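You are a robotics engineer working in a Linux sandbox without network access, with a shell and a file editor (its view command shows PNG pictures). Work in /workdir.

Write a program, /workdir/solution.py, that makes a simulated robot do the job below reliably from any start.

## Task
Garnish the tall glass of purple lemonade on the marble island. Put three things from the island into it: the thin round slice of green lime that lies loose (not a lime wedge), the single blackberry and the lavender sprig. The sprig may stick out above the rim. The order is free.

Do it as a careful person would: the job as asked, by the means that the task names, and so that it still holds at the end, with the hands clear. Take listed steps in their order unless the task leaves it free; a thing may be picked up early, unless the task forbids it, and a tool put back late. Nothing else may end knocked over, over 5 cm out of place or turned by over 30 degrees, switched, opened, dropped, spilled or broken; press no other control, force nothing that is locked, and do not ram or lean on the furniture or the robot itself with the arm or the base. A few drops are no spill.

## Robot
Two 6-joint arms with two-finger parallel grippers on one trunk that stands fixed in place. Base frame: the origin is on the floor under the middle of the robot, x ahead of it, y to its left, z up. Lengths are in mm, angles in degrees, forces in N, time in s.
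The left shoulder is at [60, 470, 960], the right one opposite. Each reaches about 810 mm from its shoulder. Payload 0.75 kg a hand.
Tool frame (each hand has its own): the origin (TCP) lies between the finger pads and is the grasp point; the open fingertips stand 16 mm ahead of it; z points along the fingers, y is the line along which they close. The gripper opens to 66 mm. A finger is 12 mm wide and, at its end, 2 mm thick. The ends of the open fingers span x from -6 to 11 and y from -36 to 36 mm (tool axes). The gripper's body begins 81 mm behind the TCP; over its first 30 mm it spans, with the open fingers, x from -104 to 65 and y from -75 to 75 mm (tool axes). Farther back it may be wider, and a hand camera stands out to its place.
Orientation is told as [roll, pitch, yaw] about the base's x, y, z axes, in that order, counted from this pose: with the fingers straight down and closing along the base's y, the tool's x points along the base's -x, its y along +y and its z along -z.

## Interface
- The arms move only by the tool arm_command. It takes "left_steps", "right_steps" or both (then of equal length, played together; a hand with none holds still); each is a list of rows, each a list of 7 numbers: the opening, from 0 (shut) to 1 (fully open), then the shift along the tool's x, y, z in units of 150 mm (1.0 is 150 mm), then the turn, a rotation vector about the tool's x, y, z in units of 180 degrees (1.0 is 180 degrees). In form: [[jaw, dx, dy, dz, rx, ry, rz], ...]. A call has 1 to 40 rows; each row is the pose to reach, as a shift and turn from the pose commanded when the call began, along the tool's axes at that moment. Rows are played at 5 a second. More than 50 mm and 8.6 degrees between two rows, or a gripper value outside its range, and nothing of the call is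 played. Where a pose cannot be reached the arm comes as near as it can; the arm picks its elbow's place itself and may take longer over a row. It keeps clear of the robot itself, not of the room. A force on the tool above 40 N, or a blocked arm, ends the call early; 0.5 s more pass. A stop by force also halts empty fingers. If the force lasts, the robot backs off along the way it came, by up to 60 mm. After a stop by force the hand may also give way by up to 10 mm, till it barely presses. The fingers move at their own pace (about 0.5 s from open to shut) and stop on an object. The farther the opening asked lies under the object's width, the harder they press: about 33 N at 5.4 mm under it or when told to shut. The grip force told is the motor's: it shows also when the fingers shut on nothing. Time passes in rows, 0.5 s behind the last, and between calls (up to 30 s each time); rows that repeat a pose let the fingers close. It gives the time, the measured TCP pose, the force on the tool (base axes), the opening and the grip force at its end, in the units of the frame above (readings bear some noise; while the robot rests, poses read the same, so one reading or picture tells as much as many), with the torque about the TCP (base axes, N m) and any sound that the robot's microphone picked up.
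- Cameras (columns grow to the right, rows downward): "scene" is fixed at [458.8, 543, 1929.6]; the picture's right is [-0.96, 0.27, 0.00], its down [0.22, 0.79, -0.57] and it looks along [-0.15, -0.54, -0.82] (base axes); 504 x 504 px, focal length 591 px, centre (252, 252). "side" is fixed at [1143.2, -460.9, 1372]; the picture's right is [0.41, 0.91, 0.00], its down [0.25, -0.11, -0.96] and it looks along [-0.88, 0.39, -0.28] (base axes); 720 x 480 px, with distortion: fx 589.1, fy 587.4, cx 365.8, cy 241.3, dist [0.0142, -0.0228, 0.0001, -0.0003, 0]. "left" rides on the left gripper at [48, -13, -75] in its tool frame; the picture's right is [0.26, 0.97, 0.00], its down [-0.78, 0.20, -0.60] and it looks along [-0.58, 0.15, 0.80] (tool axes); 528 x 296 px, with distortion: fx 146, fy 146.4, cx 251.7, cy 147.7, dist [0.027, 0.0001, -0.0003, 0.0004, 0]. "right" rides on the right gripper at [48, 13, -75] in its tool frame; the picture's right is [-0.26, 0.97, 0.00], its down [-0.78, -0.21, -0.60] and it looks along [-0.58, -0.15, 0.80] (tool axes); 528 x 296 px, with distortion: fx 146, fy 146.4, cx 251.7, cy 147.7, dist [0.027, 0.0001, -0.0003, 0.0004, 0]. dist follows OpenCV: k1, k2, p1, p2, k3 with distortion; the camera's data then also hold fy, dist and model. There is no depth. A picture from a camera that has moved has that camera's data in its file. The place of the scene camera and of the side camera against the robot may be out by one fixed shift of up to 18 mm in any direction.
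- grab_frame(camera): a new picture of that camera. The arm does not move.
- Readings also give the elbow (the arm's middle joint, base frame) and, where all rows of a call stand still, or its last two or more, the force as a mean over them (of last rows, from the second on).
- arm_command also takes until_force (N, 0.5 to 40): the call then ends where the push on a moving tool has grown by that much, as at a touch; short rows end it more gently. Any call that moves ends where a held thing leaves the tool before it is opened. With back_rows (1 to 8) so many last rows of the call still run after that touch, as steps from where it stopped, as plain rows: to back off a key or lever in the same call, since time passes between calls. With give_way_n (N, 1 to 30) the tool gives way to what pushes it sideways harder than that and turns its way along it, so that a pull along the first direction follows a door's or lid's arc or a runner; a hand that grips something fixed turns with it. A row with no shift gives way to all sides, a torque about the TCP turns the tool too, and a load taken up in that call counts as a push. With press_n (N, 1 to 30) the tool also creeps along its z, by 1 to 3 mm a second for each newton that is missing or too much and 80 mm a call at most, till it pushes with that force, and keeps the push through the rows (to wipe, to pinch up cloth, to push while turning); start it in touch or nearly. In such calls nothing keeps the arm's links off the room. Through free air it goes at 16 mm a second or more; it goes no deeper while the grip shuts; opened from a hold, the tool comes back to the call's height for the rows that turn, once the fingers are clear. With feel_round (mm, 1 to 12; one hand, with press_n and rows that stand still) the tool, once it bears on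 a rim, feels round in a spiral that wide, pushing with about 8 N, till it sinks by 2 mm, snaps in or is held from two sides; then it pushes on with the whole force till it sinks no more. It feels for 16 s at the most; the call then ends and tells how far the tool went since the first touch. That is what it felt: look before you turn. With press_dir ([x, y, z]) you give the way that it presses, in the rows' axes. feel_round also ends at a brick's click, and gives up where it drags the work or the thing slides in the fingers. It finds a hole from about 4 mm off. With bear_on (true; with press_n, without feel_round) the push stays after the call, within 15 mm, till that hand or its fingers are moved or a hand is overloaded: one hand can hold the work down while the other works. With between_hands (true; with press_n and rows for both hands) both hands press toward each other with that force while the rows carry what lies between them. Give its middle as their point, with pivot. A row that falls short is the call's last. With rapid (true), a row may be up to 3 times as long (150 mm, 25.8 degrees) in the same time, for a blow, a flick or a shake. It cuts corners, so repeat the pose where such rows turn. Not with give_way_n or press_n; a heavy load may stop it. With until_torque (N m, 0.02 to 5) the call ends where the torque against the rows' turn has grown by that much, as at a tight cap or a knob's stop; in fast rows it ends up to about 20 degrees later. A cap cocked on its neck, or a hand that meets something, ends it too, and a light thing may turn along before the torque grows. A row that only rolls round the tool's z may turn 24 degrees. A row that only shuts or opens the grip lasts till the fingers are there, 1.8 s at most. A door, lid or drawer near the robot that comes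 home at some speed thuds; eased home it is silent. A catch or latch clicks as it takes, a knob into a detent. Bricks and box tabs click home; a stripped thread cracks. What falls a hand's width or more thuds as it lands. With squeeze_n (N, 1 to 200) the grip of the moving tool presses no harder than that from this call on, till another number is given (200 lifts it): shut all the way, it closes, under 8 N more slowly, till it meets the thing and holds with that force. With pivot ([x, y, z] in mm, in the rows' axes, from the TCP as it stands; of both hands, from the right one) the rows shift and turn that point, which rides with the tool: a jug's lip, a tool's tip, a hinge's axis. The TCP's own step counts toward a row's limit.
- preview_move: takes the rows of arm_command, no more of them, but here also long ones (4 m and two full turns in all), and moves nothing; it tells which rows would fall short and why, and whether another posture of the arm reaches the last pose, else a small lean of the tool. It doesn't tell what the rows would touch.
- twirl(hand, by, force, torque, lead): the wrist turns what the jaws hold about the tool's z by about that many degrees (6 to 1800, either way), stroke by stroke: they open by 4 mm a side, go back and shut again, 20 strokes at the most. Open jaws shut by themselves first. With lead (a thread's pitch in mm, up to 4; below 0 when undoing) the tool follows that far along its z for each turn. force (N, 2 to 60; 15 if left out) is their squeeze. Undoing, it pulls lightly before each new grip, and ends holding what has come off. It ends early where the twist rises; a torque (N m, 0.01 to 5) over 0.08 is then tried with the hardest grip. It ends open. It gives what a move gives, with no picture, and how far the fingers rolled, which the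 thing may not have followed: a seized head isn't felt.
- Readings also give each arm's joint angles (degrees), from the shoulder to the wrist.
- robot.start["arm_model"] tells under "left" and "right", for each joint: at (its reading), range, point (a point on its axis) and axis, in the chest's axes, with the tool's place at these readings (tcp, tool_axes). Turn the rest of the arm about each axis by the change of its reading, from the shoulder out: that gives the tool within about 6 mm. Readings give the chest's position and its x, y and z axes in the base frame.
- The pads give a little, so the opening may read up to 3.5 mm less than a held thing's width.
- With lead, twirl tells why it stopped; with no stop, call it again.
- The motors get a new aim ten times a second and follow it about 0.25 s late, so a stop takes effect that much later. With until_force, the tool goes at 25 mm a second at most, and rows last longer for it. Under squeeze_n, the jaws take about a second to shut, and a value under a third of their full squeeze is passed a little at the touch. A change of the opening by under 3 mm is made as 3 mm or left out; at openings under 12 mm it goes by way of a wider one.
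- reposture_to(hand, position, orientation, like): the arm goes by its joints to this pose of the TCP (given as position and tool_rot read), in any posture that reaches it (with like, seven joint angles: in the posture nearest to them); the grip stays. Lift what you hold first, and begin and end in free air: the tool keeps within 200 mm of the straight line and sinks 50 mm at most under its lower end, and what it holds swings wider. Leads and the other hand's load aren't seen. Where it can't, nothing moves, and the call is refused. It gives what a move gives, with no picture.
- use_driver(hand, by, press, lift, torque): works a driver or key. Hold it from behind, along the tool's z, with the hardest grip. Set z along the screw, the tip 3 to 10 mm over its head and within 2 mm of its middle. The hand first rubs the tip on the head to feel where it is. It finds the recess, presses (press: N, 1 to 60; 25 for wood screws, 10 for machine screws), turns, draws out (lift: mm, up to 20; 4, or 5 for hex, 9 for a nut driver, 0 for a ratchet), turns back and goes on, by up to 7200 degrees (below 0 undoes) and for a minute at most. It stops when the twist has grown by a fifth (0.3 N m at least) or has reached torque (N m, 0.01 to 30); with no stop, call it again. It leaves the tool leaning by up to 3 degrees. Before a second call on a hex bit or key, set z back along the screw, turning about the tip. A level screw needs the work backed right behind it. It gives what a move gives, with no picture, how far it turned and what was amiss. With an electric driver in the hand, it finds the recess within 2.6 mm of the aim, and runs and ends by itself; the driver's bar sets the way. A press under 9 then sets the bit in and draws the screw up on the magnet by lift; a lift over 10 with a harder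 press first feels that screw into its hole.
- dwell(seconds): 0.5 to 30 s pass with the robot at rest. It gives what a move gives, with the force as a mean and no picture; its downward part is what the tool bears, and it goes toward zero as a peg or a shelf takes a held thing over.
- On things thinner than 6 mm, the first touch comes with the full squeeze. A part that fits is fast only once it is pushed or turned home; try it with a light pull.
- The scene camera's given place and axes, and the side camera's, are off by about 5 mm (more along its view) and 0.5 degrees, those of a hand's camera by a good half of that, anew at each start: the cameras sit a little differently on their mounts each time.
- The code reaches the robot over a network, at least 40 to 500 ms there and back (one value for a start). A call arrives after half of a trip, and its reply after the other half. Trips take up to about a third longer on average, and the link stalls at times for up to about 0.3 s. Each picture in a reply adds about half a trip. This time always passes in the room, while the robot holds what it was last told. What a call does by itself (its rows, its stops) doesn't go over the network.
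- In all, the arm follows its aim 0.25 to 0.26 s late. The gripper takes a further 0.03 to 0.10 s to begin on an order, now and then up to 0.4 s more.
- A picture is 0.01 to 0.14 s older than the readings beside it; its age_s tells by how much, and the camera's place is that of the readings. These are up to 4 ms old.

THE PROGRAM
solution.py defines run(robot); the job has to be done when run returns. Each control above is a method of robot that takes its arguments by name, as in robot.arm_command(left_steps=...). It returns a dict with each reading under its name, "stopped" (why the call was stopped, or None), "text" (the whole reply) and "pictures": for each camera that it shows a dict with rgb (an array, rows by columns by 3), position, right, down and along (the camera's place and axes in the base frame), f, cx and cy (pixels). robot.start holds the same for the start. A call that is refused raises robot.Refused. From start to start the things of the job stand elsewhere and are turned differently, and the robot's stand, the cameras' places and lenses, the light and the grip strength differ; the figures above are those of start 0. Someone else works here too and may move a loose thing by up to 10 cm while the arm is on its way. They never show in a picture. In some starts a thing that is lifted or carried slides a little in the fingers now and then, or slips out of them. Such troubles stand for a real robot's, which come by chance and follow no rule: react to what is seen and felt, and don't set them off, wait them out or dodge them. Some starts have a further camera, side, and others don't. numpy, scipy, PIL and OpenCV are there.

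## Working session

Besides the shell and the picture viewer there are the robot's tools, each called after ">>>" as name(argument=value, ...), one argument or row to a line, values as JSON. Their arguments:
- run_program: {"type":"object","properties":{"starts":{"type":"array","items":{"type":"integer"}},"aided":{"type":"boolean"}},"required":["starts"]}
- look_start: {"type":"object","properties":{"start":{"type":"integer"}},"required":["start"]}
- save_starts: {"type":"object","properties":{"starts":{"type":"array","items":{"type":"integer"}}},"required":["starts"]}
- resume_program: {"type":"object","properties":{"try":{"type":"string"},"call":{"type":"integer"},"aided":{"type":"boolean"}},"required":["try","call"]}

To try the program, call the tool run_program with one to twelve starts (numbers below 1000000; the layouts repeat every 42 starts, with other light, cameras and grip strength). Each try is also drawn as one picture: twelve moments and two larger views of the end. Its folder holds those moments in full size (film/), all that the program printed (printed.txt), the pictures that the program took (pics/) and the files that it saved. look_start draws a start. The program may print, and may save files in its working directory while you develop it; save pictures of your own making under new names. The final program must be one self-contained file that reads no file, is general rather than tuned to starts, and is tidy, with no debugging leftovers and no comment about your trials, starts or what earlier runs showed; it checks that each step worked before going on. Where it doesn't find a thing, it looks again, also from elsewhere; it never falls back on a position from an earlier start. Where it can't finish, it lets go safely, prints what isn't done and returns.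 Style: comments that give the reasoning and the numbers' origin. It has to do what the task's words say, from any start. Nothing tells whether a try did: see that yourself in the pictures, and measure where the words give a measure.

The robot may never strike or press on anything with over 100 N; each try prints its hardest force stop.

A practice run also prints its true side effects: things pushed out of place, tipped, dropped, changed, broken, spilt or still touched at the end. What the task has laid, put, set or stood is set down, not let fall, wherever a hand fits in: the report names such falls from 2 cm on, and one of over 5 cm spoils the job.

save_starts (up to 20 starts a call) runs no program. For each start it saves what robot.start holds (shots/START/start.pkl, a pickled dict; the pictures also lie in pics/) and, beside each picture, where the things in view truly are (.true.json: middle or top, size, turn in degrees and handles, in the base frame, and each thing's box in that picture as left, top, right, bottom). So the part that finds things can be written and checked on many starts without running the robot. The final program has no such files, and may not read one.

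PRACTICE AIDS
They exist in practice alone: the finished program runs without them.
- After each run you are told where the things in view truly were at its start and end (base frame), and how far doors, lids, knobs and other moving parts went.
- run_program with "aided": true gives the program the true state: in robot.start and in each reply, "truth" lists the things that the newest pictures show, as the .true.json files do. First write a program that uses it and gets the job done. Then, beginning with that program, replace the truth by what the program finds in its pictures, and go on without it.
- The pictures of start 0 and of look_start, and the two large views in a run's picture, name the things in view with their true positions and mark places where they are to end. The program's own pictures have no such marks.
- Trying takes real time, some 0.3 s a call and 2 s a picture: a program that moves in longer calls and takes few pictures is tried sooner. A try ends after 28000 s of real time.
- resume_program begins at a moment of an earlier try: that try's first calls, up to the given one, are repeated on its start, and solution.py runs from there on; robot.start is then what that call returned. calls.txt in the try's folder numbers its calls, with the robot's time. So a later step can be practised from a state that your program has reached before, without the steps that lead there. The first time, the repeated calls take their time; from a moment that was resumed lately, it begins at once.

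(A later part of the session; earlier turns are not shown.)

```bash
            awkward = .3 * np.abs(off) + .2 * np.abs(pitch) + .4 * np.abs(roll)
        # A way of gripping that has failed, perhaps for glare in the picture, is not the first choice again.
        for earlier in self.tried:
            awkward = awkward + 8 * (np.einsum('nij,ij->n', axes, earlier) > 2.9)
        approach = grip_point(kind, centre, axes, OPENING[kind]) - np.array([0, 30, 60])[:, None, None] * axes[..., Z]
        options = []
        for arm in self.world.arms:
            q = inverse(arm.side, approach, axes)
            usable = np.nonzero(reachable(q).all(0) & (np.ptp(q, axis=0).max(-1) < 45))[0]
            if not len(usable):
                continue
            q = q[:, usable]
            room = self.world.clearance(arm, q, OPENING[kind], kind).min(0)
            firm = self.world.clearance(arm, q, OPENING[kind], kind, crockery=False).min(0)
            score = np.minimum(room, 25) - awkward[usable] - strain(q).max(0)
            options += [(s, arm, axes[k], r) for s, k, r in zip(score, usable, firm) if r > 4]
        if not options:
            raise Setback(f'no hand has room to grip {NAMES[kind]}')
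        score, arm, axes, room = max(options, key=lambda option: option[0])
        dbg('   grip', arm.side, 'score', round(score, 1), 'room', round(room, 1), 'z', axes[:, Z] * 100, 'x', axes[:, X] * 100)  #D
        self.tried.append(axes)
        return arm, axes

    def close(self, arm, widest):
        """Shut gently till the opening stays. Fingertips that bear on the marble stall so light a
        squeeze, so the arm first takes its weight off them, and eases up while they stay too wide."""
        arm.relax()
        height, last = arm.pose[0][Z], np.inf
        for _ in range(16):
            arm.grip(0, 4, squeeze_n=SQUEEZE)
            if last - arm.width < .4:
                if arm.width <= widest or arm.pose[0][Z] > height + 3:
                    break
                arm.nudge(2.5 * UP)
            last = arm.width

    def pick(self, kind):
        world = self.world
        track = self.locate(kind)
        toward_stem, to_tip = self.lie_of_sprig(track) if kind == 'sprig' else (None, None)
        # The flower head is thickest toward its base.
        offset = 6 * toward_stem if kind == 'sprig' else 0
        centre = track.point
        arm, axes = self.choose_grip(kind, centre + offset, toward_stem)
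        self.worker, width = arm, OPENING[kind]
        self.travel(world.other(arm), PARKED)
        arm.grip(width)
        self.travel(arm, inverse(arm.side, grip_point(kind, centre + offset, axes, width) - 60 * axes[:, Z], axes))
        # The last picture is taken from so near that what is left of the arm's errors does not matter.
        seen = False
        for back in (22, 8):
            sighting = self.spot(arm, track)
            if not track.there:
                raise Setback(f'{NAMES[kind]} has been moved')
            if sighting:
                centre, seen = sighting.at_height(track.point[Z]), True
            self.show(arm, kind, f'seen {centre} track {track.point}')  #D
            if seen or back > 10:
                arm.line(grip_point(kind, centre + offset, axes, width) - back * axes[:, Z], axes, 10)
        if not seen:
            raise Setback(f'{NAMES[kind]} does not show between the fingers')
        self.settle(arm, grip_point(kind, centre + offset, axes, width), axes, 3)
        if abs(axes[Z, Y]) > .1:
            # With the hand rolled, the upper finger only gets low enough once the two are closer.
            width = HELD_WIDTH[kind][1] + 4
            arm.grip(width, 5, squeeze_n=SQUEEZE)
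            self.settle(arm, grip_point(kind, centre + offset, axes, width), axes, 3)
        self.show(arm, kind, 'down')  #D
        world.forget(kind)
        least, most = HELD_WIDTH[kind]
        self.close(arm, most)
        self.show(arm, kind, 'shut')  #D
        if not least <= arm.width <= most:
            raise Setback(f'the fingers shut to {arm.width:.0f} mm, which is not {NAMES[kind]}')
        p, axes = arm.pose
        middle = (centre - p) @ axes * [1, 0, 1]
        arm.load = Load(kind, (p, axes), middle, None if to_tip is None else middle + to_tip @ axes)

    # ----- Putting into the glass -----

    def check_grip(self, arm):
        if arm.width < HELD_WIDTH[arm.load.kind][0] / 2:
            raise Setback(f'{NAMES[arm.load.kind]} has slipped out')

    def withdraw(self, arm):
        """Back off along the fingers from the marble, or straight up out of the glass."""
        p, axes = arm.pose
        if p[Z] < TABLE + 50:
            arm.line(p - 60 * axes[:, Z], step=8)
        elif self.world.glass_gap(p) < 45 and p[Z] < RIM + 25 and axes[Z, Z] < -.4:
            arm.line(p + (RIM + 45 - p[Z]) * UP, step=8)

    def check_glass(self, watcher, track):
        if not self.spot(watcher, track):
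            raise Setback('the glass does not show where it stood')

    def release_pose(self, arm):
        """The pose that has the thing over the lemonade's middle, with the fingertips just inside the
        rim, and the opening that lets it go. The hand is as upright as the arm's reach allows."""
        load = arm.load
        # The fingers round the slice leave 7 mm to the wall; round the berry they fit deeper.
        depth, width = (5, arm.width + 7) if load.kind == 'lime' else (10, arm.width + 10)
        off, pitch = combinations(np.arange(-30, 31, 10), np.arange(10, 56, 5))
        axes = aim(bearing(self.world.glass - SHOULDER[arm.side]) + off, pitch)
        # It is the fingers that are centred, as they come nearer to the wall than the thing does.
        p = self.world.glass - axes @ [TIP_MIDDLE, 0, 12]
        p[:, Z] = RIM - depth - lowest_fingertip(axes, width)
        q = inverse(arm.side, np.array([p, p + 45 * UP]), axes)
        usable = np.nonzero(reachable(q).all(0))[0]
        if not len(usable):
            raise Setback('the glass is out of reach')
        room = self.world.clearance(arm, q[0, usable], width, loaded=False)
        k = (3 * np.minimum(room, 10) - .1 * pitch[usable] - strain(q[:, usable]).max(0)).argmax()
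        dbg('   release pitch', pitch[usable[k]], 'off', off[usable[k]], 'room', room[k].round(1))  #D
        if room[k] < 3:
            raise Setback('the fingers have no room in the glass')
        return p[usable[k]], axes[usable[k]], width

    def lower_fruit(self, arm, watcher, glass):
        p, axes, _ = self.release_pose(arm)
        self.travel(arm, inverse(arm.side, p + 45 * UP, axes))
        self.check_glass(watcher, glass)
        p, axes, width = self.release_pose(arm)
        self.settle(arm, p + 16 * UP, axes, 8)
        self.check_grip(arm)
        arm.line(p, axes, 4)
        self.show(arm, arm.load.kind, 'release')  #D
        self.let_go(arm, width)
        self.withdraw(arm)

    def let_go(self, arm, width):
        self.check_grip(arm)
        arm.grip(width, 6)
        arm.load, self.released = None, True

    def insertion(self, arm):
        """The tool axes that stand the stem upright over the glass, the TCP at which its tip is level
        with the rim, and the way down. It leans only as much as the arm's reach asks for."""
        load, glass = arm.load, self.world.glass
        off, lean = combinations(np.arange(-50, 51, 5), (0, 4, 8, 12, 16))
        radial = bearing(glass - SHOULDER[arm.side])
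        down = aim(radial, lean)[..., Z]
        axes = frame(down, turn(Z, radial + off)[..., X]) @ frame(load.tip - load.stem_base, UP).T
        # A leaning stem enters on the near side, so that its tip stays off the far wall.
        p = np.r_[glass[:2], RIM] - 35 * down * [1, 1, 0] - axes @ load.tip
        q = inverse(arm.side, p + np.array([-50, 0, 55, 112])[:, None, None] * down, axes)
        usable = np.nonzero(reachable(q).all(0) & (np.abs(np.diff(q, axis=0)).max((0, 2)) < 45))[0]
        if not len(usable):
            raise Setback('the sprig cannot be stood over the glass')
        q = q[:, usable]
        room = self.world.clearance(arm, q, OPENING['sprig'], loaded=False).min(0)
        k = (np.minimum(room, 20) - .5 * lean[usable] - strain(q).max(0) - .05 * norm(q[0] - arm.q)).argmax()
        dbg('   insertion lean', lean[usable[k]], 'off', off[usable[k]], 'room', room[k].round(1), q[0, k], q[-1, k])  #D
        if room[k] < 6:
            raise Setback('the hand has no room beside the glass')
        return p[usable[k]], axes[usable[k]], down[usable[k]]

    def measure_sprig(self, arm, watcher, glass):
        """Find the stem's tip in the hand: the head rolls and slides in so light a grip, and the
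        hand's own camera sees only the top of the stem. The watcher looks from two sides. Each time
        the sprig is moved 40 mm across its picture, so that what is greener than before is sprig."""
        witnesses, headings = [], []
        home = arm.pose[0] + 20 * unit(SHOULDER[arm.side] - arm.pose[0]) * [1, 1, 0]
        for _ in range(2):
            headings.append(self.face(watcher, 'glass', glass.point, headings))
            first, (p, axes) = self.world.look(watcher), arm.pose
            across = turn(Z, headings[-1])[:, Y]
            arm.line(p + np.copysign(40, (home - p) @ across) * across, step=14)
            second = self.world.picture(watcher)
            change = greenness(first) - greenness(second)
            witnesses += [(first, change, p, axes), (second, -change, *arm.pose)]
        self.check_grip(arm)
        for view, *_ in witnesses:
            view.correct()
        load = arm.load
        tip, support = trace_stem(witnesses, load.stem_base, load.tip - load.stem_base)
        dbg('   tip', load.tip, '->', tip, (support * 100).round(), headings)  #D
        if min(support[:2].max(), support[2:].max()) < .2:
            raise Setback('the stem does not show from both sides')
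        load.tip = tip

    def lower_sprig(self, arm, watcher, glass):
        p, axes, down = self.insertion(arm)
        self.travel(arm, inverse(arm.side, p - 50 * down, axes))
        self.measure_sprig(arm, watcher, glass)
        self.show(arm, 'sprig', 'measured')  #D
        p, axes, down = self.insertion(arm)
        self.travel(arm, inverse(arm.side, p - 50 * down, axes))
        self.check_glass(watcher, glass)
        self.settle(arm, p - 15 * down, axes, 10)
        self.show(arm, 'sprig', 'entry')  #D
        # At 112 mm the tip is just over the fruit at the bottom, and the hand still clear of the rim.
        for depth in (30, 112):
            arm.line(p + depth * down, axes, 6)
            self.show(arm, 'sprig', f'in {depth}')  #D
            self.world.picture(watcher)  #D
        self.let_go(arm, OPENING['sprig'])
        arm.line(arm.pose[0] - 75 * axes[:, Z], step=8)
        self.world.sprig_in_glass = True

    def deliver(self, arm):
        watcher = self.world.other(arm)
        self.withdraw(arm)
        self.check_grip(arm)
        self.show(arm, arm.load.kind, 'lifted')  #D
        glass = self.locate('glass', watcher)
        (self.lower_sprig if arm.load.kind == 'sprig' else self.lower_fruit)(arm, watcher, glass)

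    # ----- Checking -----

    def head_shows(self, view):
        """Whether there is lavender blue just over the rim: the sprig is 45 mm taller than the glass."""
        _, purple, blue, _, _ = tints(view.colour())
        ring = np.r_[self.world.glass[:2], 0] + 60 * turn(Z, np.arange(0, 360, 30))[..., X]
        region = np.zeros_like(view.free)
        outline = view.pixels(np.concatenate([ring + UP * z for z in (RIM + 10, RIM + 70)]))
        cv2.fillConvexPoly(region, cv2.convexHull(outline.astype(np.int32)), 1)
        count = ((blue > .1) & (blue > purple) & (region * view.free > 0)).sum()
        dbg('   head pixels', count)  #D
        return count >= 20

    def is_in_glass(self, kind):
        """Look round the glass from both sides. Fruit sinks out of sight in the dark lemonade, so it
        counts as in if it was let go over the mouth and does not lie on the marble."""
        shows = kind != 'sprig'
        for arm in (self.world.other(self.worker), self.worker):
            self.face(arm, 'glass', self.world.glass)
            view = self.world.look(arm)
            shows = shows or self.head_shows(view)
        while (stray := self.world.best(kind)) is not None:
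            if self.inspect(stray):
                return False
        return shows

    def recover(self):
        """After a failed step: see whether the hand still holds its thing, and get it clear."""
        arm = self.worker
        if arm is None:
            return
        if arm.load:
            arm.grip(0, 8, squeeze_n=SQUEEZE)
            width = arm.width
            arm.grip(0, 4, squeeze_n=SQUEEZE)
            if 1.5 < width < arm.width + .5:
                return
            # It has fallen, either into the glass or onto the marble under the hand.
            p = arm.pose[0]
            self.released = norm((p - self.world.glass)[:2]) < 45
            self.last_seen[arm.load.kind] = np.r_[p[:2], TABLE + 10]
            arm.load = None
        if arm.pose[0][Z] < TABLE + 50:
            arm.grip(max(arm.width + 10, 30), 4)
        self.withdraw(arm)

    def put_back(self, arm):
        p, axes = arm.load.source
        self.withdraw(arm)
        self.travel(arm, inverse(arm.side, p - 60 * axes[:, Z], axes))
        arm.line(p + 2 * UP, axes, 5)
        arm.grip(OPENING[arm.load.kind], 5)
        arm.load = None
        self.withdraw(arm)

    def garnish(self, kind):
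        """Put one thing into the glass; gives whether that worked."""
        self.worker, self.released, self.tried = None, False, []
        troubled, failures = False, 0
        while failures < PATIENCE:
            try:
                if troubled:
                    self.recover()
                    troubled = False
                if self.released:
                    if self.is_in_glass(kind):
                        return True
                    self.released = self.world.sprig_in_glass = False
                    raise Setback(f'{NAMES[kind]} is not in the glass')
                if self.worker is None or not self.worker.load:
                    self.pick(kind)
                self.deliver(self.worker)
            except (Setback, self.world.robot.Refused) as trouble:
                print(f'Trying again: {trouble}.')
                dbg('SETBACK', trouble)  #D
                troubled, failures = True, failures + 1
        return False

    def show(self, arm, kind, tag):  #D
        T = truth(arm.reply)  #D
        if NAME[kind] in T:  #D
            p, axes = arm.pose; t = T[NAME[kind]]; c = np.array(t['centre'], float); g = np.array(T[NAME['glass']]['centre'])  #D
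            dbg('  >', kind, tag, 'tcp', p, 'true', c, t.get('yaw'), t.get('tilt'), 'in hand', (c - p) @ axes, 'to glass', (c - g)[:2], 'glass err', (self.world.glass - g)[:2])  #D


def attempt(step, *arguments, robot):
    """Run a step that the job can do without; a failure is only reported."""
    try:
        step(*arguments)
    except (Setback, robot.Refused) as trouble:
        print(f'Could not {step.__name__.replace("_", " ")}: {trouble}.')


def run(robot):
    try: run_(robot)  #D
    finally: pickle.dump(LOG, open('log.pkl', 'wb'))  #D
def run_(robot):  #D
    job, missing = Job(robot), []
    LOG.append(dict(r=robot.start))  #D
    attempt(job.survey, True, robot=robot)
    dbg('CAL', job.world.rms, [a.errors for a in job.world.arms], [(t.kind, round(t.weight, 1), t.point) for t in job.world.tracks])  #D
    dbg('TRUE', [(k, truth(robot.start)[n]['centre']) for k, n in NAME.items() if n in truth(robot.start)])  #D
    # The berry goes first, so that it cannot come to lie on the slice, and the sprig last, as it
    # stands in the way of the fingers.
    for kind in ('berry', 'lime', 'sprig'):
        dbg('=====', kind)  #D
        if not job.garnish(kind):
            missing.append(NAMES[kind])
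            attempt(job.recover, robot=robot)
            if job.worker and job.worker.load:
                attempt(job.put_back, job.worker, robot=robot)
    for arm in job.world.arms:
        attempt(job.travel, arm, PARKED, robot=robot)
    dbg('END', [(k, t['centre'], t.get('tilt')) for k, t in truth(arm.reply).items() if k in NAME.values()], [a.errors for a in job.world.arms], arm.reply['t'])  #D
    print('Not in the glass: ' + ', '.join(missing) + '.' if missing else 'All three things are in the glass.')
EOF
python3 - <<'EOF'
s=open('/workdir/src/p1.py').read()
s=s.replace('''    def nudge(self, shift):''','''    def relax(self):
        """Command the middle of the joints' friction, where the tool neither moves nor presses."""
        self.send([forward(self.side, self.read - self.lag.mean(0))[:2]] * 2)

    def nudge(self, shift):''')
open('/workdir/src/p1.py','w').write(s)
EOF
cat > build.py <<'EOF'
import sys,re
s=''.join(open(f'/workdir/src/p{k}.py').read() for k in (1,2,3,4))
open('/workdir/src/dev_solution.py','w').write(s)
if 'final' in sys.argv:
    s=''.join(l for l in s.splitlines(True) if not l.rstrip().endswith('#D'))
    s=re.sub(r'\n{4,}','\n\n\n',s)
open('/workdir/solution.py','w').write(s)
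compile(s,'solution.py','exec');print(len(s.splitlines()),'lines')
EOF
python3 build.py
cat > ../dev/u1.py <<'EOF'
import sys,glob,os;sys.path.insert(0,'/workdir/src');os.chdir('/tmp')
from dev_solution import *
import dev_solution as S
class R:
    def __init__(s,L): s.start=L[0]['r']
    def grab_frame(s,camera): return s.e['r']
def replay(run,n=16):
    L=pickle.load(open(run+'/log.pkl','rb'));r=R(L);J=Job(r);W=J.world
    for e in L[1:n+1]:
        a=W.arms[e['arm']=='right'];a.read=e['q'];a.width=e['w'];r.e=e;W.collect(W.picture(a))
    W.calibrate();return J,L,truth(L[0]['r'])
if __name__=='__main__':
  for run in sorted(glob.glob('/workdir/runs/009*')):
    t=time.time();J,L,T=replay(run);W=J.world;o=[]
    for k in NAME:
        b=W.best(k);tt=T[NAME[k]];Xt=np.array(tt['centre'],float)
        if k=='sprig':Xt=Xt+turn(2,tt['yaw'])@[70,1,-2]
        o.append((k[0],round(float(b.weight),1),(b.point-Xt).round(1).tolist()[:3 if k=='sprig' else 2]) if b else None)
    print(run[-7:],round(W.rms,2),o,[(t.kind,round(float(t.weight),1)) for t in W.tracks if t is not W.best(t.kind) and t.weight>.2],round(time.time()-t,1))
    b=W.best('sprig')
    try:
        t=time.time();way,tip=J.lie_of_sprig(b);tt=T[NAME['sprig']];F=turn(2,tt['yaw']);print('    way',way@F*100,'tip',(b.point+tip-tt['centre'])@F,'head z',b.point[2].round(),round(time.time()-t,1),open('dbg.txt').read().splitlines()[-1].split('] [')[-1])
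        for k in('berry','lime'): J.choose_grip(k,W.best(k).point)
        J.choose_grip('sprig',b.point+6*way,way);print(''.join(open('dbg.txt').readlines()[-3:]),end='')
    except Exception as e: print('   ',repr(e))
EOF
python3 ../dev/u1.py
```

```text
1267 lines
_start0 0.32 [('b', 6.2, [-1.0, -1.1]), ('l', 5.6, [-0.2, -0.7]), ('s', 0.5, [0.1, 2.5, 13.3]), ('g', 8.4, [0.7, 0.4])] [] 2.0
    way [-98.    1.5  19.7] tip [-106.8    2.8   -0.4] head z 909.0 0.0 array([59., 46., 44.], dtype=float32), array([0., 0., 0.], dtype=float32)]
   grip left score 23.7 room 51.3 z [ 24.3  -8.9 -96.6] x [-90.8  33.  -25.9]
   grip left score 17.7 room 25.6 z [ -0.  -50.  -86.6] x [ -0.  -86.6  50. ]
   grip right score 13.7 room 31.1 z [-31.8  16.6 -93.3] x [-40.5 -91.4  -2.4]
start10 0.59 [('b', 3.5, [-4.1, 7.0]), ('l', 4.5, [-1.0, 6.2]), ('s', 3.4, [5.0, -17.5, -10.5]), ('g', 7.2, [-3.3, 5.7])] [('berry', 0.4), ('berry', 0.4), ('berry', 0.3), ('berry', 0.3)] 1.9
    way [-88.6  38.4 -26.2] tip [-84.8  18.5 -20.1] head z 915.0 0.0 array([ 0., 12.,  0.,  0.], dtype=float32), array([29.,  4., 35., 27.], dtype=float32)]
   grip left score 23.8 room 72.1 z [ 24.3  -8.9 -96.6] x [-90.8  33.  -25.9]
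   grip left score 22.6 room 28.6 z [ 29.3 -24.6 -92.4] x [-70.8  59.4 -38.3]
   grip right score 22.4 room 55.7 z [  2.1 -26.1 -96.5] x [  7.7 -96.2  26.2]
start11 0.55 [('b', 7.2, [-2.1, -0.3]), ('l', 5.5, [-0.4, 0.2]), ('s', 5.2, [-0.1, 4.8, 1.1]), ('g', 5.8, [-1.0, -0.3])] [('berry', 0.2), ('berry', 0.2)] 2.1
    Setback('the flower head has no stem')
start13 0.43 [('b', 3.7, [-0.7, 2.2]), ('l', 4.7, [0.0, 1.5]), ('s', 1.6, [-1.5, -1.8, 0.7]), ('g', 7.0, [-2.4, 1.3])] [('berry', 0.3), ('berry', 0.2), ('berry', 0.2)] 2.1
    way [-89.6  37.8 -23.4] tip [-103.2   22.9   -8. ] head z 926.0 0.1 array([13., 47., 13., 72.,  9.], dtype=float32), array([27.,  0., 11.,  0.,  2.], dtype=float32)]
   grip left score 25.0 room 25.7 z [ 11.3  -6.5 -99.1] x [-85.9  49.6 -13.1]
   grip left score 24.2 room 26.8 z [ 11.3   6.5 -99.1] x [-85.9 -49.6 -13.1]
   grip right score 20.6 room 58.2 z [ 26.3 -30.1 -91.7] x [-60.3  69.1 -39.9]
start18 0.48 [('b', 5.9, [-1.8, 1.7]), ('l', 2.7, [0.3, 0.8]), ('s', 9.2, [6.8, 4.2, 2.3]), ('g', 9.9, [-0.4, 0.2])] [] 2.2
    way [ 87.1 -41.6  26. ] tip [232.7 -73.8 -24.5] head z 927.0 0.1 array([20.,  8.,  8., 31., 29.], dtype=float32), array([14.,  4.,  3., 68., 45.], dtype=float32)]
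   grip left score 23.6 room 27.2 z [ -2.3  12.9 -99.1] x [ 17.2 -97.6 -13.1]
   grip left score 20.6 room 24.3 z [-19.1 -33.1 -92.4] x [ 46.2  80.  -38.3]
   grip right score -10.5 room 15.0 z [ 51.6  -8.6 -85.3] x [-56.1 -78.6 -26. ]
start22 0.5 [('b', 8.7, [-2.6, 3.1]), ('l', 7.0, [-1.7, 2.3]), ('s', 3.5, [5.8, 4.1, 1.7]), ('g', 7.1, [-2.4, 1.9])] [] 2.4
    way [ 86.8 -38.9  30.9] tip [183.4 -78.3 112.8] head z 927.0 0.1 array([10., 24., 11., 22., 40.], dtype=float32), array([40.,  8.,  5.,  5.,  0.], dtype=float32)]
   grip left score 4.0 room 11.2 z [-17.1 -47.  -86.6] x [-29.6 -81.4  50. ]
   grip left score 18.9 room 26.8 z [ 37.7  -6.6 -92.4] x [ 91.  -16.   38.3]
   grip right score 8.4 room 28.3 z [ 46.6  40.3 -78.8] x [-59.6 -51.6 -61.6]
_start3 0.51 [('b', 6.9, [5.4, -2.5]), ('l', 6.0, [4.3, -2.4]), ('s', 4.0, [-1.1, -6.6, 2.0]), ('g', 9.9, [4.1, -2.2])] [('berry', 0.2), ('berry', 0.2), ('berry', 0.2)] 2.3
    way [-89.2  38.1 -24.3] tip [-96.6  21.9 -14.2] head z 927.0 0.1 array([43., 12.,  7., 42., 51.], dtype=float32), array([ 0., 13.,  0.,  0.,  0.], dtype=float32)]
   grip left score 24.8 room 32.7 z [ 12.3  -4.5 -99.1] x [-93.2  33.9 -13.1]
   grip left score 18.8 room 25.9 z [ 37.7  -6.6 -92.4] x [ 91.  -16.   38.3]
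   grip right score 24.0 room 70.6 z [ -0.1 -24.3 -97. ] x [ -0.2 -97.   24.3]
start31 0.4 [('b', 5.4, [-1.9, 2.3]), ('l', 4.3, [-1.5, 1.9]), ('s', 8.1, [-1.1, 4.9, 2.4]), ('g', 10.1, [-3.8, 2.1])] [('berry', 0.3)] 2.4
    way [-88.8  38.2 -25.5] tip [-95.9  23.7 -33.9] head z 927.0 0.1 array([57., 31., 53.,  4., 12.], dtype=float32), array([ 0.,  0.,  0., 21.,  7.], dtype=float32)]
   grip left score 23.3 room 31.7 z [ 24.3   8.9 -96.6] x [-90.8 -33.  -25.9]
   grip left score 23.8 room 29.2 z [ 22.4 -12.9 -96.6] x [-83.7  48.3 -25.9]
   grip right score 10.7 room 25.5 z [ 20.4  56.2 -80.2] x [ 47.8 -77.2 -41.9]
start34 0.56 [('b', 4.1, [-0.0, 2.5]), ('l', 4.7, [0.4, 2.8]), ('s', 2.3, [-6.4, -1.2, 6.2]), ('g', 6.2, [-0.8, 0.4])] [('sprig', 0.7), ('glass', 0.2)] 2.3
    way [-95.5  28.8  -7.7] tip [-104.1    8.5   15.6] head z 931.0 0.0 array([ 4., 14., 39.], dtype=float32), array([0., 0., 1.], dtype=float32)]
   grip left score 23.4 room 41.5 z [-13.1  -0.  -99.1] x [ 99.1   0.  -13.1]
   grip left score 24.9 room 32.4 z [  8.4 -10.  -99.1] x [-63.7  75.9 -13.1]
   grip right score 22.0 room 30.8 z [ -2.5 -24.8 -96.9] x [ -9.8 -96.4  24.9]
start38 0.58 [('b', 5.0, [-3.8, -4.2]), ('l', 2.6, [-1.0, -4.5]), ('s', 9.8, [-5.7, -1.0, 4.1]), ('g', 7.9, [-3.9, -4.8])] [('berry', 0.3), ('berry', 0.3)] 2.1
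    way [-88.5  39.8 -24.3] tip [-98.4  31.2  -0.5] head z 929.0 0.0 array([ 0.,  0., 11.,  0.,  0.], dtype=float32), array([21., 26., 28., 13., 18.], dtype=float32)]
   grip left score 24.5 room 26.3 z [  6.5 -11.3 -99.1] x [-49.6  85.9 -13.1]
   grip left score 23.8 room 52.1 z [ 24.3  -8.9 -96.6] x [-90.8  33.  -25.9]
   grip right score 23.9 room 74.4 z [-11.   21.7 -97. ] x [ 43.7 -86.6 -24.3]
_start5 0.37 [('b', 6.4, [1.9, -0.8]), ('l', 3.2, [1.7, -1.0]), ('s', 2.8, [0.4, -4.0, 1.8]), ('g', 8.0, [0.2, -0.8])] [] 2.3
    way [-89.5  37.7 -23.8] tip [-99.   19.9  -7.6] head z 927.0 0.0 array([37., 27., 10., 58.], dtype=float32), array([0., 0., 0., 0.], dtype=float32)]
   grip left score 21.2 room 35.6 z [ 13.1  36.  -92.4] x [-31.6 -86.8 -38.3]
   grip left score 24.3 room 24.9 z [ -2.3 -12.9 -99.1] x [ 17.2  97.6 -13.1]
   grip right score 19.7 room 30.9 z [-26.2 -32.6 -90.8] x [-34.1 -84.9  40.3]
_start7 0.44 [('b', 3.9, [-1.8, -0.4]), ('l', 6.0, [0.5, -0.1]), ('s', 5.4, [4.1, -3.9, 6.2]), ('g', 6.9, [-1.4, -0.2])] [('sprig', 0.3)] 2.2
    way [-89.   45.3   4.2] tip [-97.6  20.4   2.3] head z 921.0 0.1 array([ 0.,  0.,  0., 12.,  0.], dtype=float32), array([ 7., 27., 10., 17., 53.], dtype=float32)]
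   grip left score 23.2 room 49.2 z [   0.    0. -100.] x [ -0. 100.   0.]
   grip left score 20.2 room 26.1 z [ -8.7 -49.2 -86.6] x [ 15.   85.3 -50. ]
   grip right score 17.0 room 33.5 z [ 29.6 -13.1 -94.6] x [-66.2  68.5 -30.2]
```

>>> run_program(
  starts=[23],
  aided=true,
)

```text
start 23: the program ran to its end; ended at 267 s after 137 calls; force stops 0; side effects: blackberry broken; picture: runs/010_start23/film.png
truly, at the start (base frame, mm): lime slice middle [480.0, 301.0, 919.0], turned -6.0 degrees; tall cocktail glass middle [446.0, 28.0, 994.0], turned 90.0 degrees; blackberry middle [416.0, 256.0, 927.0], turned -146.0 degrees; lavender sprig middle [423.0, -181.0, 927.0], turned 96.0 degrees; large shaker tin middle [365.0, 488.0, 1003.0], turned 90.0 degrees; small glass jug middle [438.0, 604.0, 948.0], turned 90.0 degrees; copper teapot handle middle [643.0, -448.0, 1091.0], turned to -0.0 degrees (shut -124.0, open 124.0); small shaker tin middle [596.0, 563.0, 977.0], turned 90.0 degrees; small glass lid middle [643.0, -448.0, 1046.0], turned 90.0 degrees; ribbed glass teapot middle [633.0, -432.0, 975.0], turned 123.0 degrees; sugar syrup cup middle [641.0, 406.0, 965.0], turned 90.0 degrees; black napkin middle [578.0, 676.0, 917.0], its own corners [[671.0, 610.0, 916.0], [672.0, 616.0, 917.0], [664.0, 614.0, 918.0], [664.0, 616.0, 919.0]], 26% lying open; wide glass lid middle [609.0, 666.0, 935.0], turned 90.0 degrees; long bar spoon middle [607.0, 723.0, 921.0], turned -175.0 degrees
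truly, at the end (base frame, mm): lime slice middle [457.0, 24.0, 1039.0], turned -55.0 degrees; tall cocktail glass middle [446.0, 28.0, 994.0], turned 90.0 degrees; blackberry middle [436.0, 29.0, 937.0], turned -32.0 degrees; lavender sprig middle [459.0, 22.0, 1033.0], turned 149.0 degrees; large shaker tin middle [365.0, 488.0, 1003.0], turned 90.0 degrees; small glass jug middle [438.0, 604.0, 948.0], turned 90.0 degrees; copper teapot handle middle [643.0, -448.0, 1091.0], turned to -0.0 degrees (shut -124.0, open 124.0); small glass lid middle [643.0, -448.0, 1046.0], turned 90.0 degrees; ribbed glass teapot middle [633.0, -432.0, 975.0], turned 123.0 degrees
truly, parts that move: copper teapot handle turns from -124 (shut) to 124 (open) degrees: -0 at the start, -0 to -0 on the way, -0 at the end; island linen drawer slides from 0 (shut) to 400 (open) mm: 0 at the start, 0 to 0 on the way, 0 at the end
All three things are in the glass.
```

```bash
cd /workdir/runs/010_start23; cut -c1-250 dbg.txt | sed -n '35,200p'
```

```text
CAL 0.4812814157238785 [array([ 0.7,  0.3, -0.2, -1.9,  0.6, -0.4, -1. ,  1. , -1. , -0.1, -0. , -0. ]), array([-1.8, -0. , -0.6,  3.7,  2.8, -0.2, -1.9, -1. ,  0.4, -0.1,  0. ,  0. ])] [('glass', np.float64(7.9), array([ 442.9,   28.8, 1020.2])), ('
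TRUE [('berry', [416.0, 256.0, 927.0]), ('lime', [480.0, 301.0, 919.0]), ('sprig', [423.0, -181.0, 927.0]), ('glass', [446.0, 28.0, 994.0])]
===== berry
   route 50 gap -165.0 need -168 ok 79 spread 1 0.2
   left to [ 412.5  256.2 1065. ] err [ 2.  -0.2 -6.2] q [31. 11. 76. -0. 94.  1.] w 66.0 F [17.4, -9.2, 9.6] t 76.0
   pic 17 left [('berry', 0.84, [413.0, 256.0])]
   grip left score 25.0 room 29.3 z [ 11.3  -6.5 -99.1] x [-85.9  49.6 -13.1]
   route 0 gap -168.0 need -171 ok 65 spread 1 0.2
   right to [ 260.7 -470.  1174. ] err [-1.6  0.6  2.8] q [  0. -35. 100.   0. 100.   0.] w 66.0 F [-0.8, -1.7, 7.2] t 77.8
   grip 44.0 -> 44.0 0.0 [ 414.4  255.5 1058.4]
   route 58 gap 33.0 need 17 ok 84 spread 1 0.3
   left to [408.3 258.9 994.5] err [ 0.1 -0.2 -1.8] q [31.  6. 96. -0. 71.  1.] w 44.0 F [15.7, -10.0, 2.8] t 81.2
   pic 18 left [('berry', 0.79, [414.0, 256.0])]
  > berry seen [413.7 256.1 925. ] track [413.2 256.2 925. ] tcp [408.3 258.8 992.6] true [416. 256. 927.] -146.0 0 in hand [-0.1  1.4 66.1] to glass [-30. 228.] glass err [-3.1  0.5]
   left to [413.1 256.5 956.8] err [-0.2 -0.4 -1.4] q [ 31.   8. 100.  -0.  64.   1.] w 44.0 F [2.1, -3.1, 6.6] t 83.0
   pic 19 left [('berry', 0.76, [414.0, 256.0])]
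  > berry seen [413.5 256.  925. ] track [413.2 256.1 925. ] tcp [412.9 256.1 955.4] true [416. 256. 927.] -146.0 0 in hand [ 0.8  1.6 28.5] to glass [-30. 228.] glass err [-3.2  0.5]
   left to [414.5 255.4 943. ] err [ 0.4 -0.3 -1.3] q [ 31.   9. 101.  -0.  62.   1.] w 44.0 F [3.4, -0.2, 7.2] t 84.3
   left to [415.4 254.9 935.1] err [-0.7 -0.5 -1.1] q [ 31.  10. 102.  -0.  60.   2.] w 44.0 F [3.2, -1.5, 7.0] t 85.7
  > berry down tcp [414.7 254.3 933.9] true [416. 256. 927.] -146.0 0 in hand [0.6 2.1 6.9] to glass [-30. 228.] glass err [-3.2  0.5]
   grip 0 -> 16.0 4.7 [415.  253.5 934. ]
   grip 0 -> 15.9 3.7 [415.  253.5 934. ]
  > berry shut tcp [415.  253.5 934. ] true [414. 253. 927.] -147.0 0 in hand [ 1.6 -0.9  6.9] to glass [-32. 225.] glass err [-3.2  0.5]
   left to [408.  257.6 993.5] err [ 0.3 -0.  -1.2] q [31.  5. 97. -0. 70.  2.] w 15.9 F [0.3, 0.2, -10.0] t 93.8
  > berry lifted tcp [408.3 257.6 992.2] true [407. 257. 985.] -146.0 0 in hand [ 1.8 -1.1  7.1] to glass [-39. 229.] glass err [-3.2  0.5]
   route 18 gap -167.0 need -170 ok 91 spread 1 0.3
   right to [ 442.8 -109.3 1145.7] err [ 2.3 -1.5 -3.7] q [ 28.  16.  67.  44.  74. -65.] w 66.0 F [3.2, 1.3, 6.4] t 99.7
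   pic 20 right [('glass', 1.0, [442.0, 29.0])]
   release pitch 30.0 off 0.0 room 7.7
   route 60 gap 33.0 need 17 ok 44 spread 1 0.2
   left to [ 440.8   30.8 1126.4] err [-0.3 -1.  -1.9] q [49. 31. 38. -0. 82.  0.] w 15.9 F [-18.0, 22.5, -14.4] t 104.1
   pic 21 right [('glass', 1.0, [443.0, 29.0])]
   release pitch 30.0 off 0.0 room 7.7
   left to [ 440.8   30.8 1097.4] err [ 0.3 -2.7 -7. ] q [49. 28. 49. -0. 74. -0.] w 15.9 F [20.9, -24.4, 12.4] t 105.9
   left to [ 440.8   30.8 1097.4] err [-1.1 -1.5 -3.4] q [49. 27. 50.  0. 73.  0.] w 15.9 F [20.4, -23.7, 12.1] t 106.9
   left to [ 440.8   30.8 1097.4] err [-1.8  0.2 -3.3] q [49. 27. 50. -0. 74.  0.] w 15.9 F [0.3, 0.4, -10.1] t 107.8
   left to [ 440.8   30.8 1081.4] err [-0.9 -0.8 -1.4] q [49. 26. 54. -0. 70.  0.] w 15.9 F [19.7, -21.0, 10.7] t 109.4
  > berry release tcp [ 439.9   30.  1079.9] true [ 441.   27. 1072.] -164.0 22 in hand [ 1.4 -1.1  8.3] to glass [-5. -1.] glass err [-3.2  0.5]
   grip 25.9 -> 25.9 0.1 [ 439.6   29.8 1079.9]
   left to [ 439.6   29.8 1118. ] err [-1.6  1.9 -1.7] q [49. 28. 44. -0. 78. -0.] w 25.9 F [-19.7, 21.4, -17.1] t 113.1
   pic 22 right [('glass', 0.97, [442.0, 29.0])]
   route 13 gap 31.0 need 17 ok 62 spread 1 0.2
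   left to [ 442.8  166.4 1145.7] err [-2.   0.1  1.5] q [ 22.  10.  75.  46.  77. -72.] w 25.9 F [20.5, -8.1, 8.5] t 116.7
   grip 66.0 -> 65.9 0.1 [ 440.   166.2 1147.8]
   pic 23 left [('glass', 1.0, [441.0, 29.0])]
===== lime
   route 13 gap 59.0 need 17 ok 93 spread 1 0.3
   left to [ 476.8  300.6 1060.2] err [-0.5  1.  -0.2] q [22. 19. 65.  0. 97.  2.] w 65.9 F [-3.7, 1.4, 0.7] t 123.2
   pic 24 left [('lime', 0.85, [478.0, 302.0])]
   grip left score 23.4 room 44.4 z [ 25.9   0.  -96.6] x [-96.6   0.  -25.9]
   route 35 gap -165.0 need -168 ok 87 spread 1 0.2
   right to [ 260.7 -470.  1174. ] err [-0.4  0.8  3.3] q [  0. -35.  99.   0. 100.  -0.] w 66.0 F [7.5, 1.9, 9.1] t 129.2
   grip 58.0 -> 58.9 0.0 [ 475.9  301.9 1058. ]
   route 0 gap 44.0 need 17 ok 83 spread 1 0.3
   left to [461.7 301.3 991.3] err [ 0.2  0.6 -0.2] q [26.  7. 96. -7. 64. 28.] w 58.9 F [17.0, -7.8, 3.3] t 132.8
   pic 25 left [('lime', 0.74, [478.0, 303.0])]
  > lime seen [477.1 303.1 920.1] track [476.7 301.9 920.1] tcp [461.7 301.9 990.7] true [480. 301. 919.] -6.0 0 in hand [ 0.7 -1.  74. ] to glass [ 34. 273.] glass err [-4.4  1.3]
   left to [471.5 303.1 954.7] err [-1.1 -0.8 -0. ] q [25. 10. 99. -7. 58. 28.] w 58.9 F [2.8, -3.0, 6.9] t 134.6
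   pic 26 left [('lime', 0.68, [478.0, 304.0])]
  > lime seen [476.8 303.2 920.2] track [476.2 302.2 920.2] tcp [470.3 302.2 954.3] true [480. 301. 919.] -6.0 0 in hand [-0.4 -1.1 36.6] to glass [ 34. 273.] glass err [-5.   1.7]
   left to [474.8 303.2 941.2] err [-0.  -0.3  0. ] q [25. 12. 99. -7. 55. 28.] w 58.9 F [2.5, -3.3, 7.5] t 136.0
   left to [476.9 303.2 933.5] err [ 0.7 -1.1 -0.9] q [ 25.  13. 100.  -7.  54.  28.] w 58.9 F [3.0, -2.3, 7.7] t 137.4
  > lime down tcp [477.6 302.1 932.5] true [480. 301. 919.] -6.0 0 in hand [ 1.2 -1.  13.7] to glass [ 34. 273.] glass err [-5.   1.7]
   grip 0 -> 37.2 4.6 [477.3 302.3 932.5]
   grip 0 -> 37.2 4.4 [477.3 302.2 933.2]
  > lime shut tcp [477.3 302.2 933.2] true [480. 301. 919.] -6.0 0 in hand [ 1.1 -1.2 14.4] to glass [ 34. 273.] glass err [-5.   1.7]
   left to [461.7 302.4 991.2] err [-0.4 -0.8  0.7] q [26.  7. 96. -7. 64. 28.] w 37.2 F [-0.2, 0.3, -10.0] t 145.1
  > lime lifted tcp [461.2 301.7 991.9] true [463. 300. 978.] -6.0 0 in hand [ 1.9 -1.6 13.9] to glass [ 17. 272.] glass err [-5.   1.7]
   route 9 gap -165.0 need -168 ok 84 spread 1 0.2
   right to [ 441.  -108.2 1145.7] err [  3.7   1.  -12.4] q [ 29.  17.  67.  44.  74. -65.] w 66.0 F [20.4, 10.9, 7.7] t 152.1
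   pic 27 right [('glass', 0.91, [441.0, 31.0])]
   release pitch 30.0 off 0.0 room 5.7
   route 7 gap 36.0 need 17 ok 35 spread 1 0.1
   left to [ 439.1   32.  1131.4] err [-1.3  0.5 -1.7] q [49. 30. 37.  0. 83.  0.] w 37.2 F [4.8, -5.4, 10.2] t 156.8
   pic 28 right [('glass', 0.98, [441.0, 30.0])]
   release pitch 30.0 off 0.0 room 5.7
   left to [ 439.1   32.  1102.4] err [-1.2 -1.7 -4.6] q [49. 27. 49.  0. 74. -0.] w 37.2 F [19.6, -23.8, 12.8] t 158.7
   left to [ 439.1   32.  1102.4] err [-0.   0.  -3.8] q [49. 27. 49.  0. 74. -0.] w 37.2 F [-0.3, -0.4, -7.3] t 159.6
   left to [ 439.1   32.  1102.4] err [ 0.3  0.7 -2.7] q [49. 27. 49. -0. 74.  0.] w 37.2 F [-1.0, 1.6, -9.6] t 160.6
   left to [ 439.1   32.  1086.4] err [-0.4 -1.  -1.9] q [49. 26. 54.  0. 71.  0.] w 37.2 F [19.8, -23.5, 10.3] t 162.1
  > lime release tcp [ 438.8   30.9 1084.5] true [ 444.   26. 1070.] -55.0 14 in hand [ 1.   0.8 16.1] to glass [-2. -2.] glass err [-4.9  1.7]
   grip 44.2 -> 44.2 0.0 [ 438.7   32.5 1084.9]
   left to [ 438.7   32.5 1118. ] err [-0.9  1.6 -0.8] q [49. 28. 44. -0. 78.  0.] w 44.2 F [-19.2, 22.3, -16.6] t 165.6
   route 0 gap 71.0 need 17 ok 91 spread 1 0.3
   right to [ 441.1 -108.2 1145.7] err [ 0.8  1.3 -6.9] q [ 29.  16.  67.  45.  74. -65.] w 66.0 F [4.9, 2.6, -4.7] t 167.2
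   pic 29 right [('glass', 0.69, [441.0, 30.0])]
   route 61 gap 28.0 need 17 ok 62 spread 1 0.2
   left to [ 441.1  167.6 1145.7] err [-1.7 -0.2  3.2] q [ 22.   9.  75.  47.  77. -72.] w 44.2 F [20.6, -7.7, 8.8] t 171.1
   grip 66.0 -> 66.0 0.0 [ 439.7  167.9 1148.6]
   pic 30 left [('glass', 0.69, [440.0, 29.0])]
===== sprig
   route 34 gap 63.0 need 17 ok 84 spread 1 0.2
   right to [ 395.7 -124.5 1066.7] err [ 0.4  0.5 -3.1] q [45. 18. 65.  1. 87. -5.] w 66.0 F [-6.9, -8.7, -2.6] t 176.5
   pic 31 right [('sprig', 0.87, [414.0, -103.0])]
   route 0 gap 51.0 need 17 ok 79 spread 1 0.2
   right to [ 388.8  -97.2 1066.7] err [-1.  -0.8 -3.1] q [52. 27. 51. -9. 99. 71.] w 66.0 F [-13.6, -19.5, -10.9] t 180.7
   pic 32 right [('sprig', 0.97, [413.0, -106.0])]
   lie [ 411.8 -105.4  928.7] [-28.9 -92.7 -24. ] [ 407.7 -279.3  915.2] [array([13.,  1.,  8., 11.,  6.], dtype=float32), array([33., 41., 33., 32., 55.], dtype=float32)]
   grip right score 23.4 room 62.4 z [  7.1  22.9 -97.1] x [28.9 92.7 24. ]
   route 83 gap -165.0 need -168 ok 89 spread 1 0.3
   left to [ 260.7  470.  1174. ] err [-6.7  0.5  5. ] q [ -0. -37. 100.   0. 100.  -0.] w 66.0 F [7.4, 2.1, 12.7] t 187.4
   grip 36.0 -> 36.0 0.2 [ 388.2  -97.6 1064.3]
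   route 55 gap 43.0 need 17 ok 71 spread 1 0.2
   right to [ 404.1 -130.   993.5] err [ 0.8  0.3 -3.2] q [ 42.  17.  81.   8.  70. 147.] w 36.0 F [15.1, 14.7, 2.5] t 193.7
   pic 33 right [('sprig', 0.95, [412.0, -104.0])]
  > sprig seen [ 412.5 -104.6  928.5] track [ 412.2 -105.1  928.5] tcp [ 405.  -129.7  990.3] true [ 423. -181.  927.] 96.0 160 in hand [-57.3  32.8  51.1] to glass [ -23. -209.] glass err [-4.4  2.3]
   right to [ 407.6 -120.6  956.4] err [-0.3  1.2 -0.2] q [ 42.  20.  83.   8.  65. 147.] w 36.0 F [2.2, 1.4, 6.1] t 195.5
   pic 34 right [('sprig', 0.96, [413.0, -105.0])]
  > sprig seen [ 413.  -104.7  928.3] track [ 412.5 -105.   928.3] tcp [ 407.3 -119.4  956.3] true [ 423. -181.  927.] 96.0 160 in hand [-59.6  33.4  15.4] to glass [ -23. -209.] glass err [-4.2  2.5]
   right to [ 409.1 -117.4  942.6] err [ 0.3  0.5 -0.2] q [ 43.  22.  84.   8.  63. 147.] w 36.0 F [2.1, 1.1, 6.0] t 196.9
   right to [ 409.6 -115.6  934.9] err [ 0.4  0.1 -0.9] q [ 43.  22.  84.   8.  61. 147.] w 36.0 F [1.5, 1.7, 5.8] t 198.2
  > sprig down tcp [ 410.  -115.4  933.9] true [ 423. -181.  927.] 96.0 160 in hand [-58.6  32.1  -7.2] to glass [ -23. -209.] glass err [-4.2  2.5]
   grip 0 -> 9.9 4.0 [ 409.8 -115.2  934. ]
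   grip 0 -> 10.0 4.7 [ 409.6 -115.4  934.8]
  > sprig shut tcp [ 409.6 -115.4  934.8] true [ 421. -181.  927.] 94.0 157 in hand [-59.2  30.7  -6.6] to glass [ -25. -209.] glass err [-4.2  2.5]
   right to [ 405.4 -129.   993. ] err [ 1.5 -1.3  0.5] q [ 42.  18.  80.   7.  71. 148.] w 10.0 F [-0.2, 0.6, -9.8] t 206.3
  > sprig lifted tcp [ 406.9 -130.3  993.6] true [ 419. -196.  985.] 94.0 156 in hand [-59.2  31.6  -5.5] to glass [ -27. -224.] glass err [-4.2  2.5]
   route 10 gap -173.0 need -176 ok 89 spread 1 0.4
   left to [ 441.8  168.4 1145.7] err [-0.5 -0.3  0.3] q [ 21.  10.  74.  47.  78. -72.] w 66.0 F [3.1, 0.7, 7.3] t 212.1
   pic 35 left [('glass', 0.68, [441.0, 31.0])]
   insertion lean 0.0 off 40.0 room 21.1 [ 36.4  29.3  49.3  94.7  55.2 116.1] [ 36.4  31.7  76.7 112.6  62.4  82.2]
   route 56 gap 37.0 need 17 ok 6 spread 1 0.2
   right to [ 447.7   19.3 1286.9] err [1.3 0.5 0.3] q [ 36.  30.  49.  95.  55. 116.] w 10.0 F [-19.0, -16.3, -9.3] t 218.3
   pic 36 left [('glass', 0.71, [441.0, 31.0])]
   right to [ 409.    19.8 1287.2] err [ 1.4  1.6 -3.7] q [ 39.  22.  62.  98.  52. 109.] w 10.0 F [18.3, 16.3, 5.9] t 220.0
   route 45 gap 49.0 need 17 ok 71 spread 1 0.3
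   left to [ 492.1  169.2 1133.2] err [ 1.5  0.5 -0.5] q [ 17.  35.  41.  56. 101. -80.] w 66.0 F [-29.4, 6.9, -13.7] t 222.5
   pic 38 left [('glass', 0.74, [445.0, 45.0])]
   right to [ 448.1    7.8 1283.2] err [-1.3  1.2 -2.2] q [ 36.  27.  54.  96.  56. 113.] w 10.0 F [-18.4, -13.2, -8.7] t 224.1
   tip [-156.    48.8  -17.8] -> [-158.8   39.6  -17.7] [82. 86. 90. 89.] [np.float64(-90.0), np.float64(-110.0)]
  > sprig measured tcp [ 446.8    9.  1281. ] true [ 457.   11. 1214.] 130.0 94 in hand [-59.3  31.3 -10.1] to glass [ 11. -17.] glass err [-4.3  2.8]
   insertion lean 0.0 off 40.0 room 23.3 [ 36.5  29.1  49.6  94.7  55.1 112.3] [ 36.5  31.5  76.9 112.7  62.4  78.4]
   route 30 gap 27.0 need 17 ok 49 spread 1 0.1
   right to [ 446.7   19.3 1287.2] err [ 0.2 -0.2 -1.6] q [ 36.  29.  50.  94.  55. 112.] w 10.0 F [-18.1, -15.3, -8.6] t 225.7
   pic 40 left [('glass', 0.72, [444.0, 41.0])]
   right to [ 446.7   19.3 1252.2] err [ 1.8  1.5 -3.9] q [ 37.  28.  58. 100.  56. 104.] w 10.0 F [20.5, 16.1, 5.9] t 227.6
   right to [ 446.7   19.3 1252.2] err [-0.9 -0.2  1.2] q [ 36.  28.  58. 100.  56. 103.] w 10.0 F [-0.1, 2.1, -6.8] t 228.5
  > sprig entry tcp [ 445.8   19.1 1253.4] true [ 460.   22. 1186.] 156.0 95 in hand [-60.5  31.4 -10. ] to glass [14. -6.] glass err [-4.4  2.9]
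   right to [ 446.7   19.3 1207.2] err [ 1.3 -0.6 -0.8] q [ 36.  28.  67. 105.  58.  93.] w 10.0 F [1.6, 2.1, 6.0] t 230.8
  > sprig in 30 tcp [ 448.    18.7 1206.4] true [ 462.   20. 1139.] 155.0 96 in hand [-60.4  31.1 -11.2] to glass [16. -8.] glass err [-4.4  2.9]
   right to [ 446.7   19.3 1125.2] err [ 2.  -1.8 -1.6] q [ 36.  31.  77. 113.  62.  79.] w 10.0 F [1.4, 0.9, 4.4] t 234.5
  > sprig in 112 tcp [ 448.7   17.5 1123.5] true [ 460.   20. 1056.] 150.0 95 in hand [-61.1  29.5  -9.8] to glass [14. -8.] glass err [-4.4  2.9]
   grip 36.0 -> 36.0 0.0 [ 448.2   17.9 1120.4]
   right to [ 451.7  -55.8 1107.1] err [-0.1  0.6  2.2] q [ 29.  26.  89. 111.  72.  75.] w 36.0 F [15.2, 11.4, -3.0] t 239.3
   route 17 gap 49.0 need 17 ok 63 spread 1 0.1
   left to [ 441.6  168.8 1145.7] err [ 1.5 -1.2 -4. ] q [ 21.  11.  74.  47.  78. -72.] w 66.0 F [21.7, -6.7, 8.8] t 241.5
   pic 43 left [('glass', 0.71, [441.0, 31.0])]
   head pixels 315
   route 42 gap -3.0 need -6 ok 44 spread 1 0.2
   right to [ 441.7 -107.  1145.7] err [-1.9 -0.9  1.3] q [ 29.  15.  67.  44.  74. -64.] w 36.0 F [19.3, 9.9, 8.1] t 252.7
   grip 66.0 -> 66.0 0.0 [ 439.4 -107.6 1147.8]
   pic 44 right [('lime', 0.49, [496.0, 316.0]), ('glass', 0.61, [440.0, 11.0])]
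   route 80 gap -165.0 need -168 ok 93 spread 1 0.2
   left to [ 260.7  470.  1174. ] err [-5.5  0.   5.3] q [  0. -36. 100.  -0. 100.   0.] w 66.0 F [7.0, 0.9, 11.8] t 260.7
   route 19 gap -165.0 need -168 ok 92 spread 1 0.2
   right to [ 260.7 -470.  1174. ] err [-5.4 -0.9  6.7] q [ -1. -36. 100.   0. 100.  -0.] w 66.0 F [7.0, -0.7, 10.7] t 267.2
END [('lime slice', [457.0, 24.0, 1039.0], 74), ('tall cocktail glass', [446.0, 28.0, 994.0], 0), ('blackberry', [436.0, 29.0, 937.0], 105), ('lavender sprig', [459.0, 22.0, 1033.0], 97)] [array([ 0.5,  0.2,  0.1, -1.9,  0.4, -0.6,  1. ,  0. , -1.2, 
```

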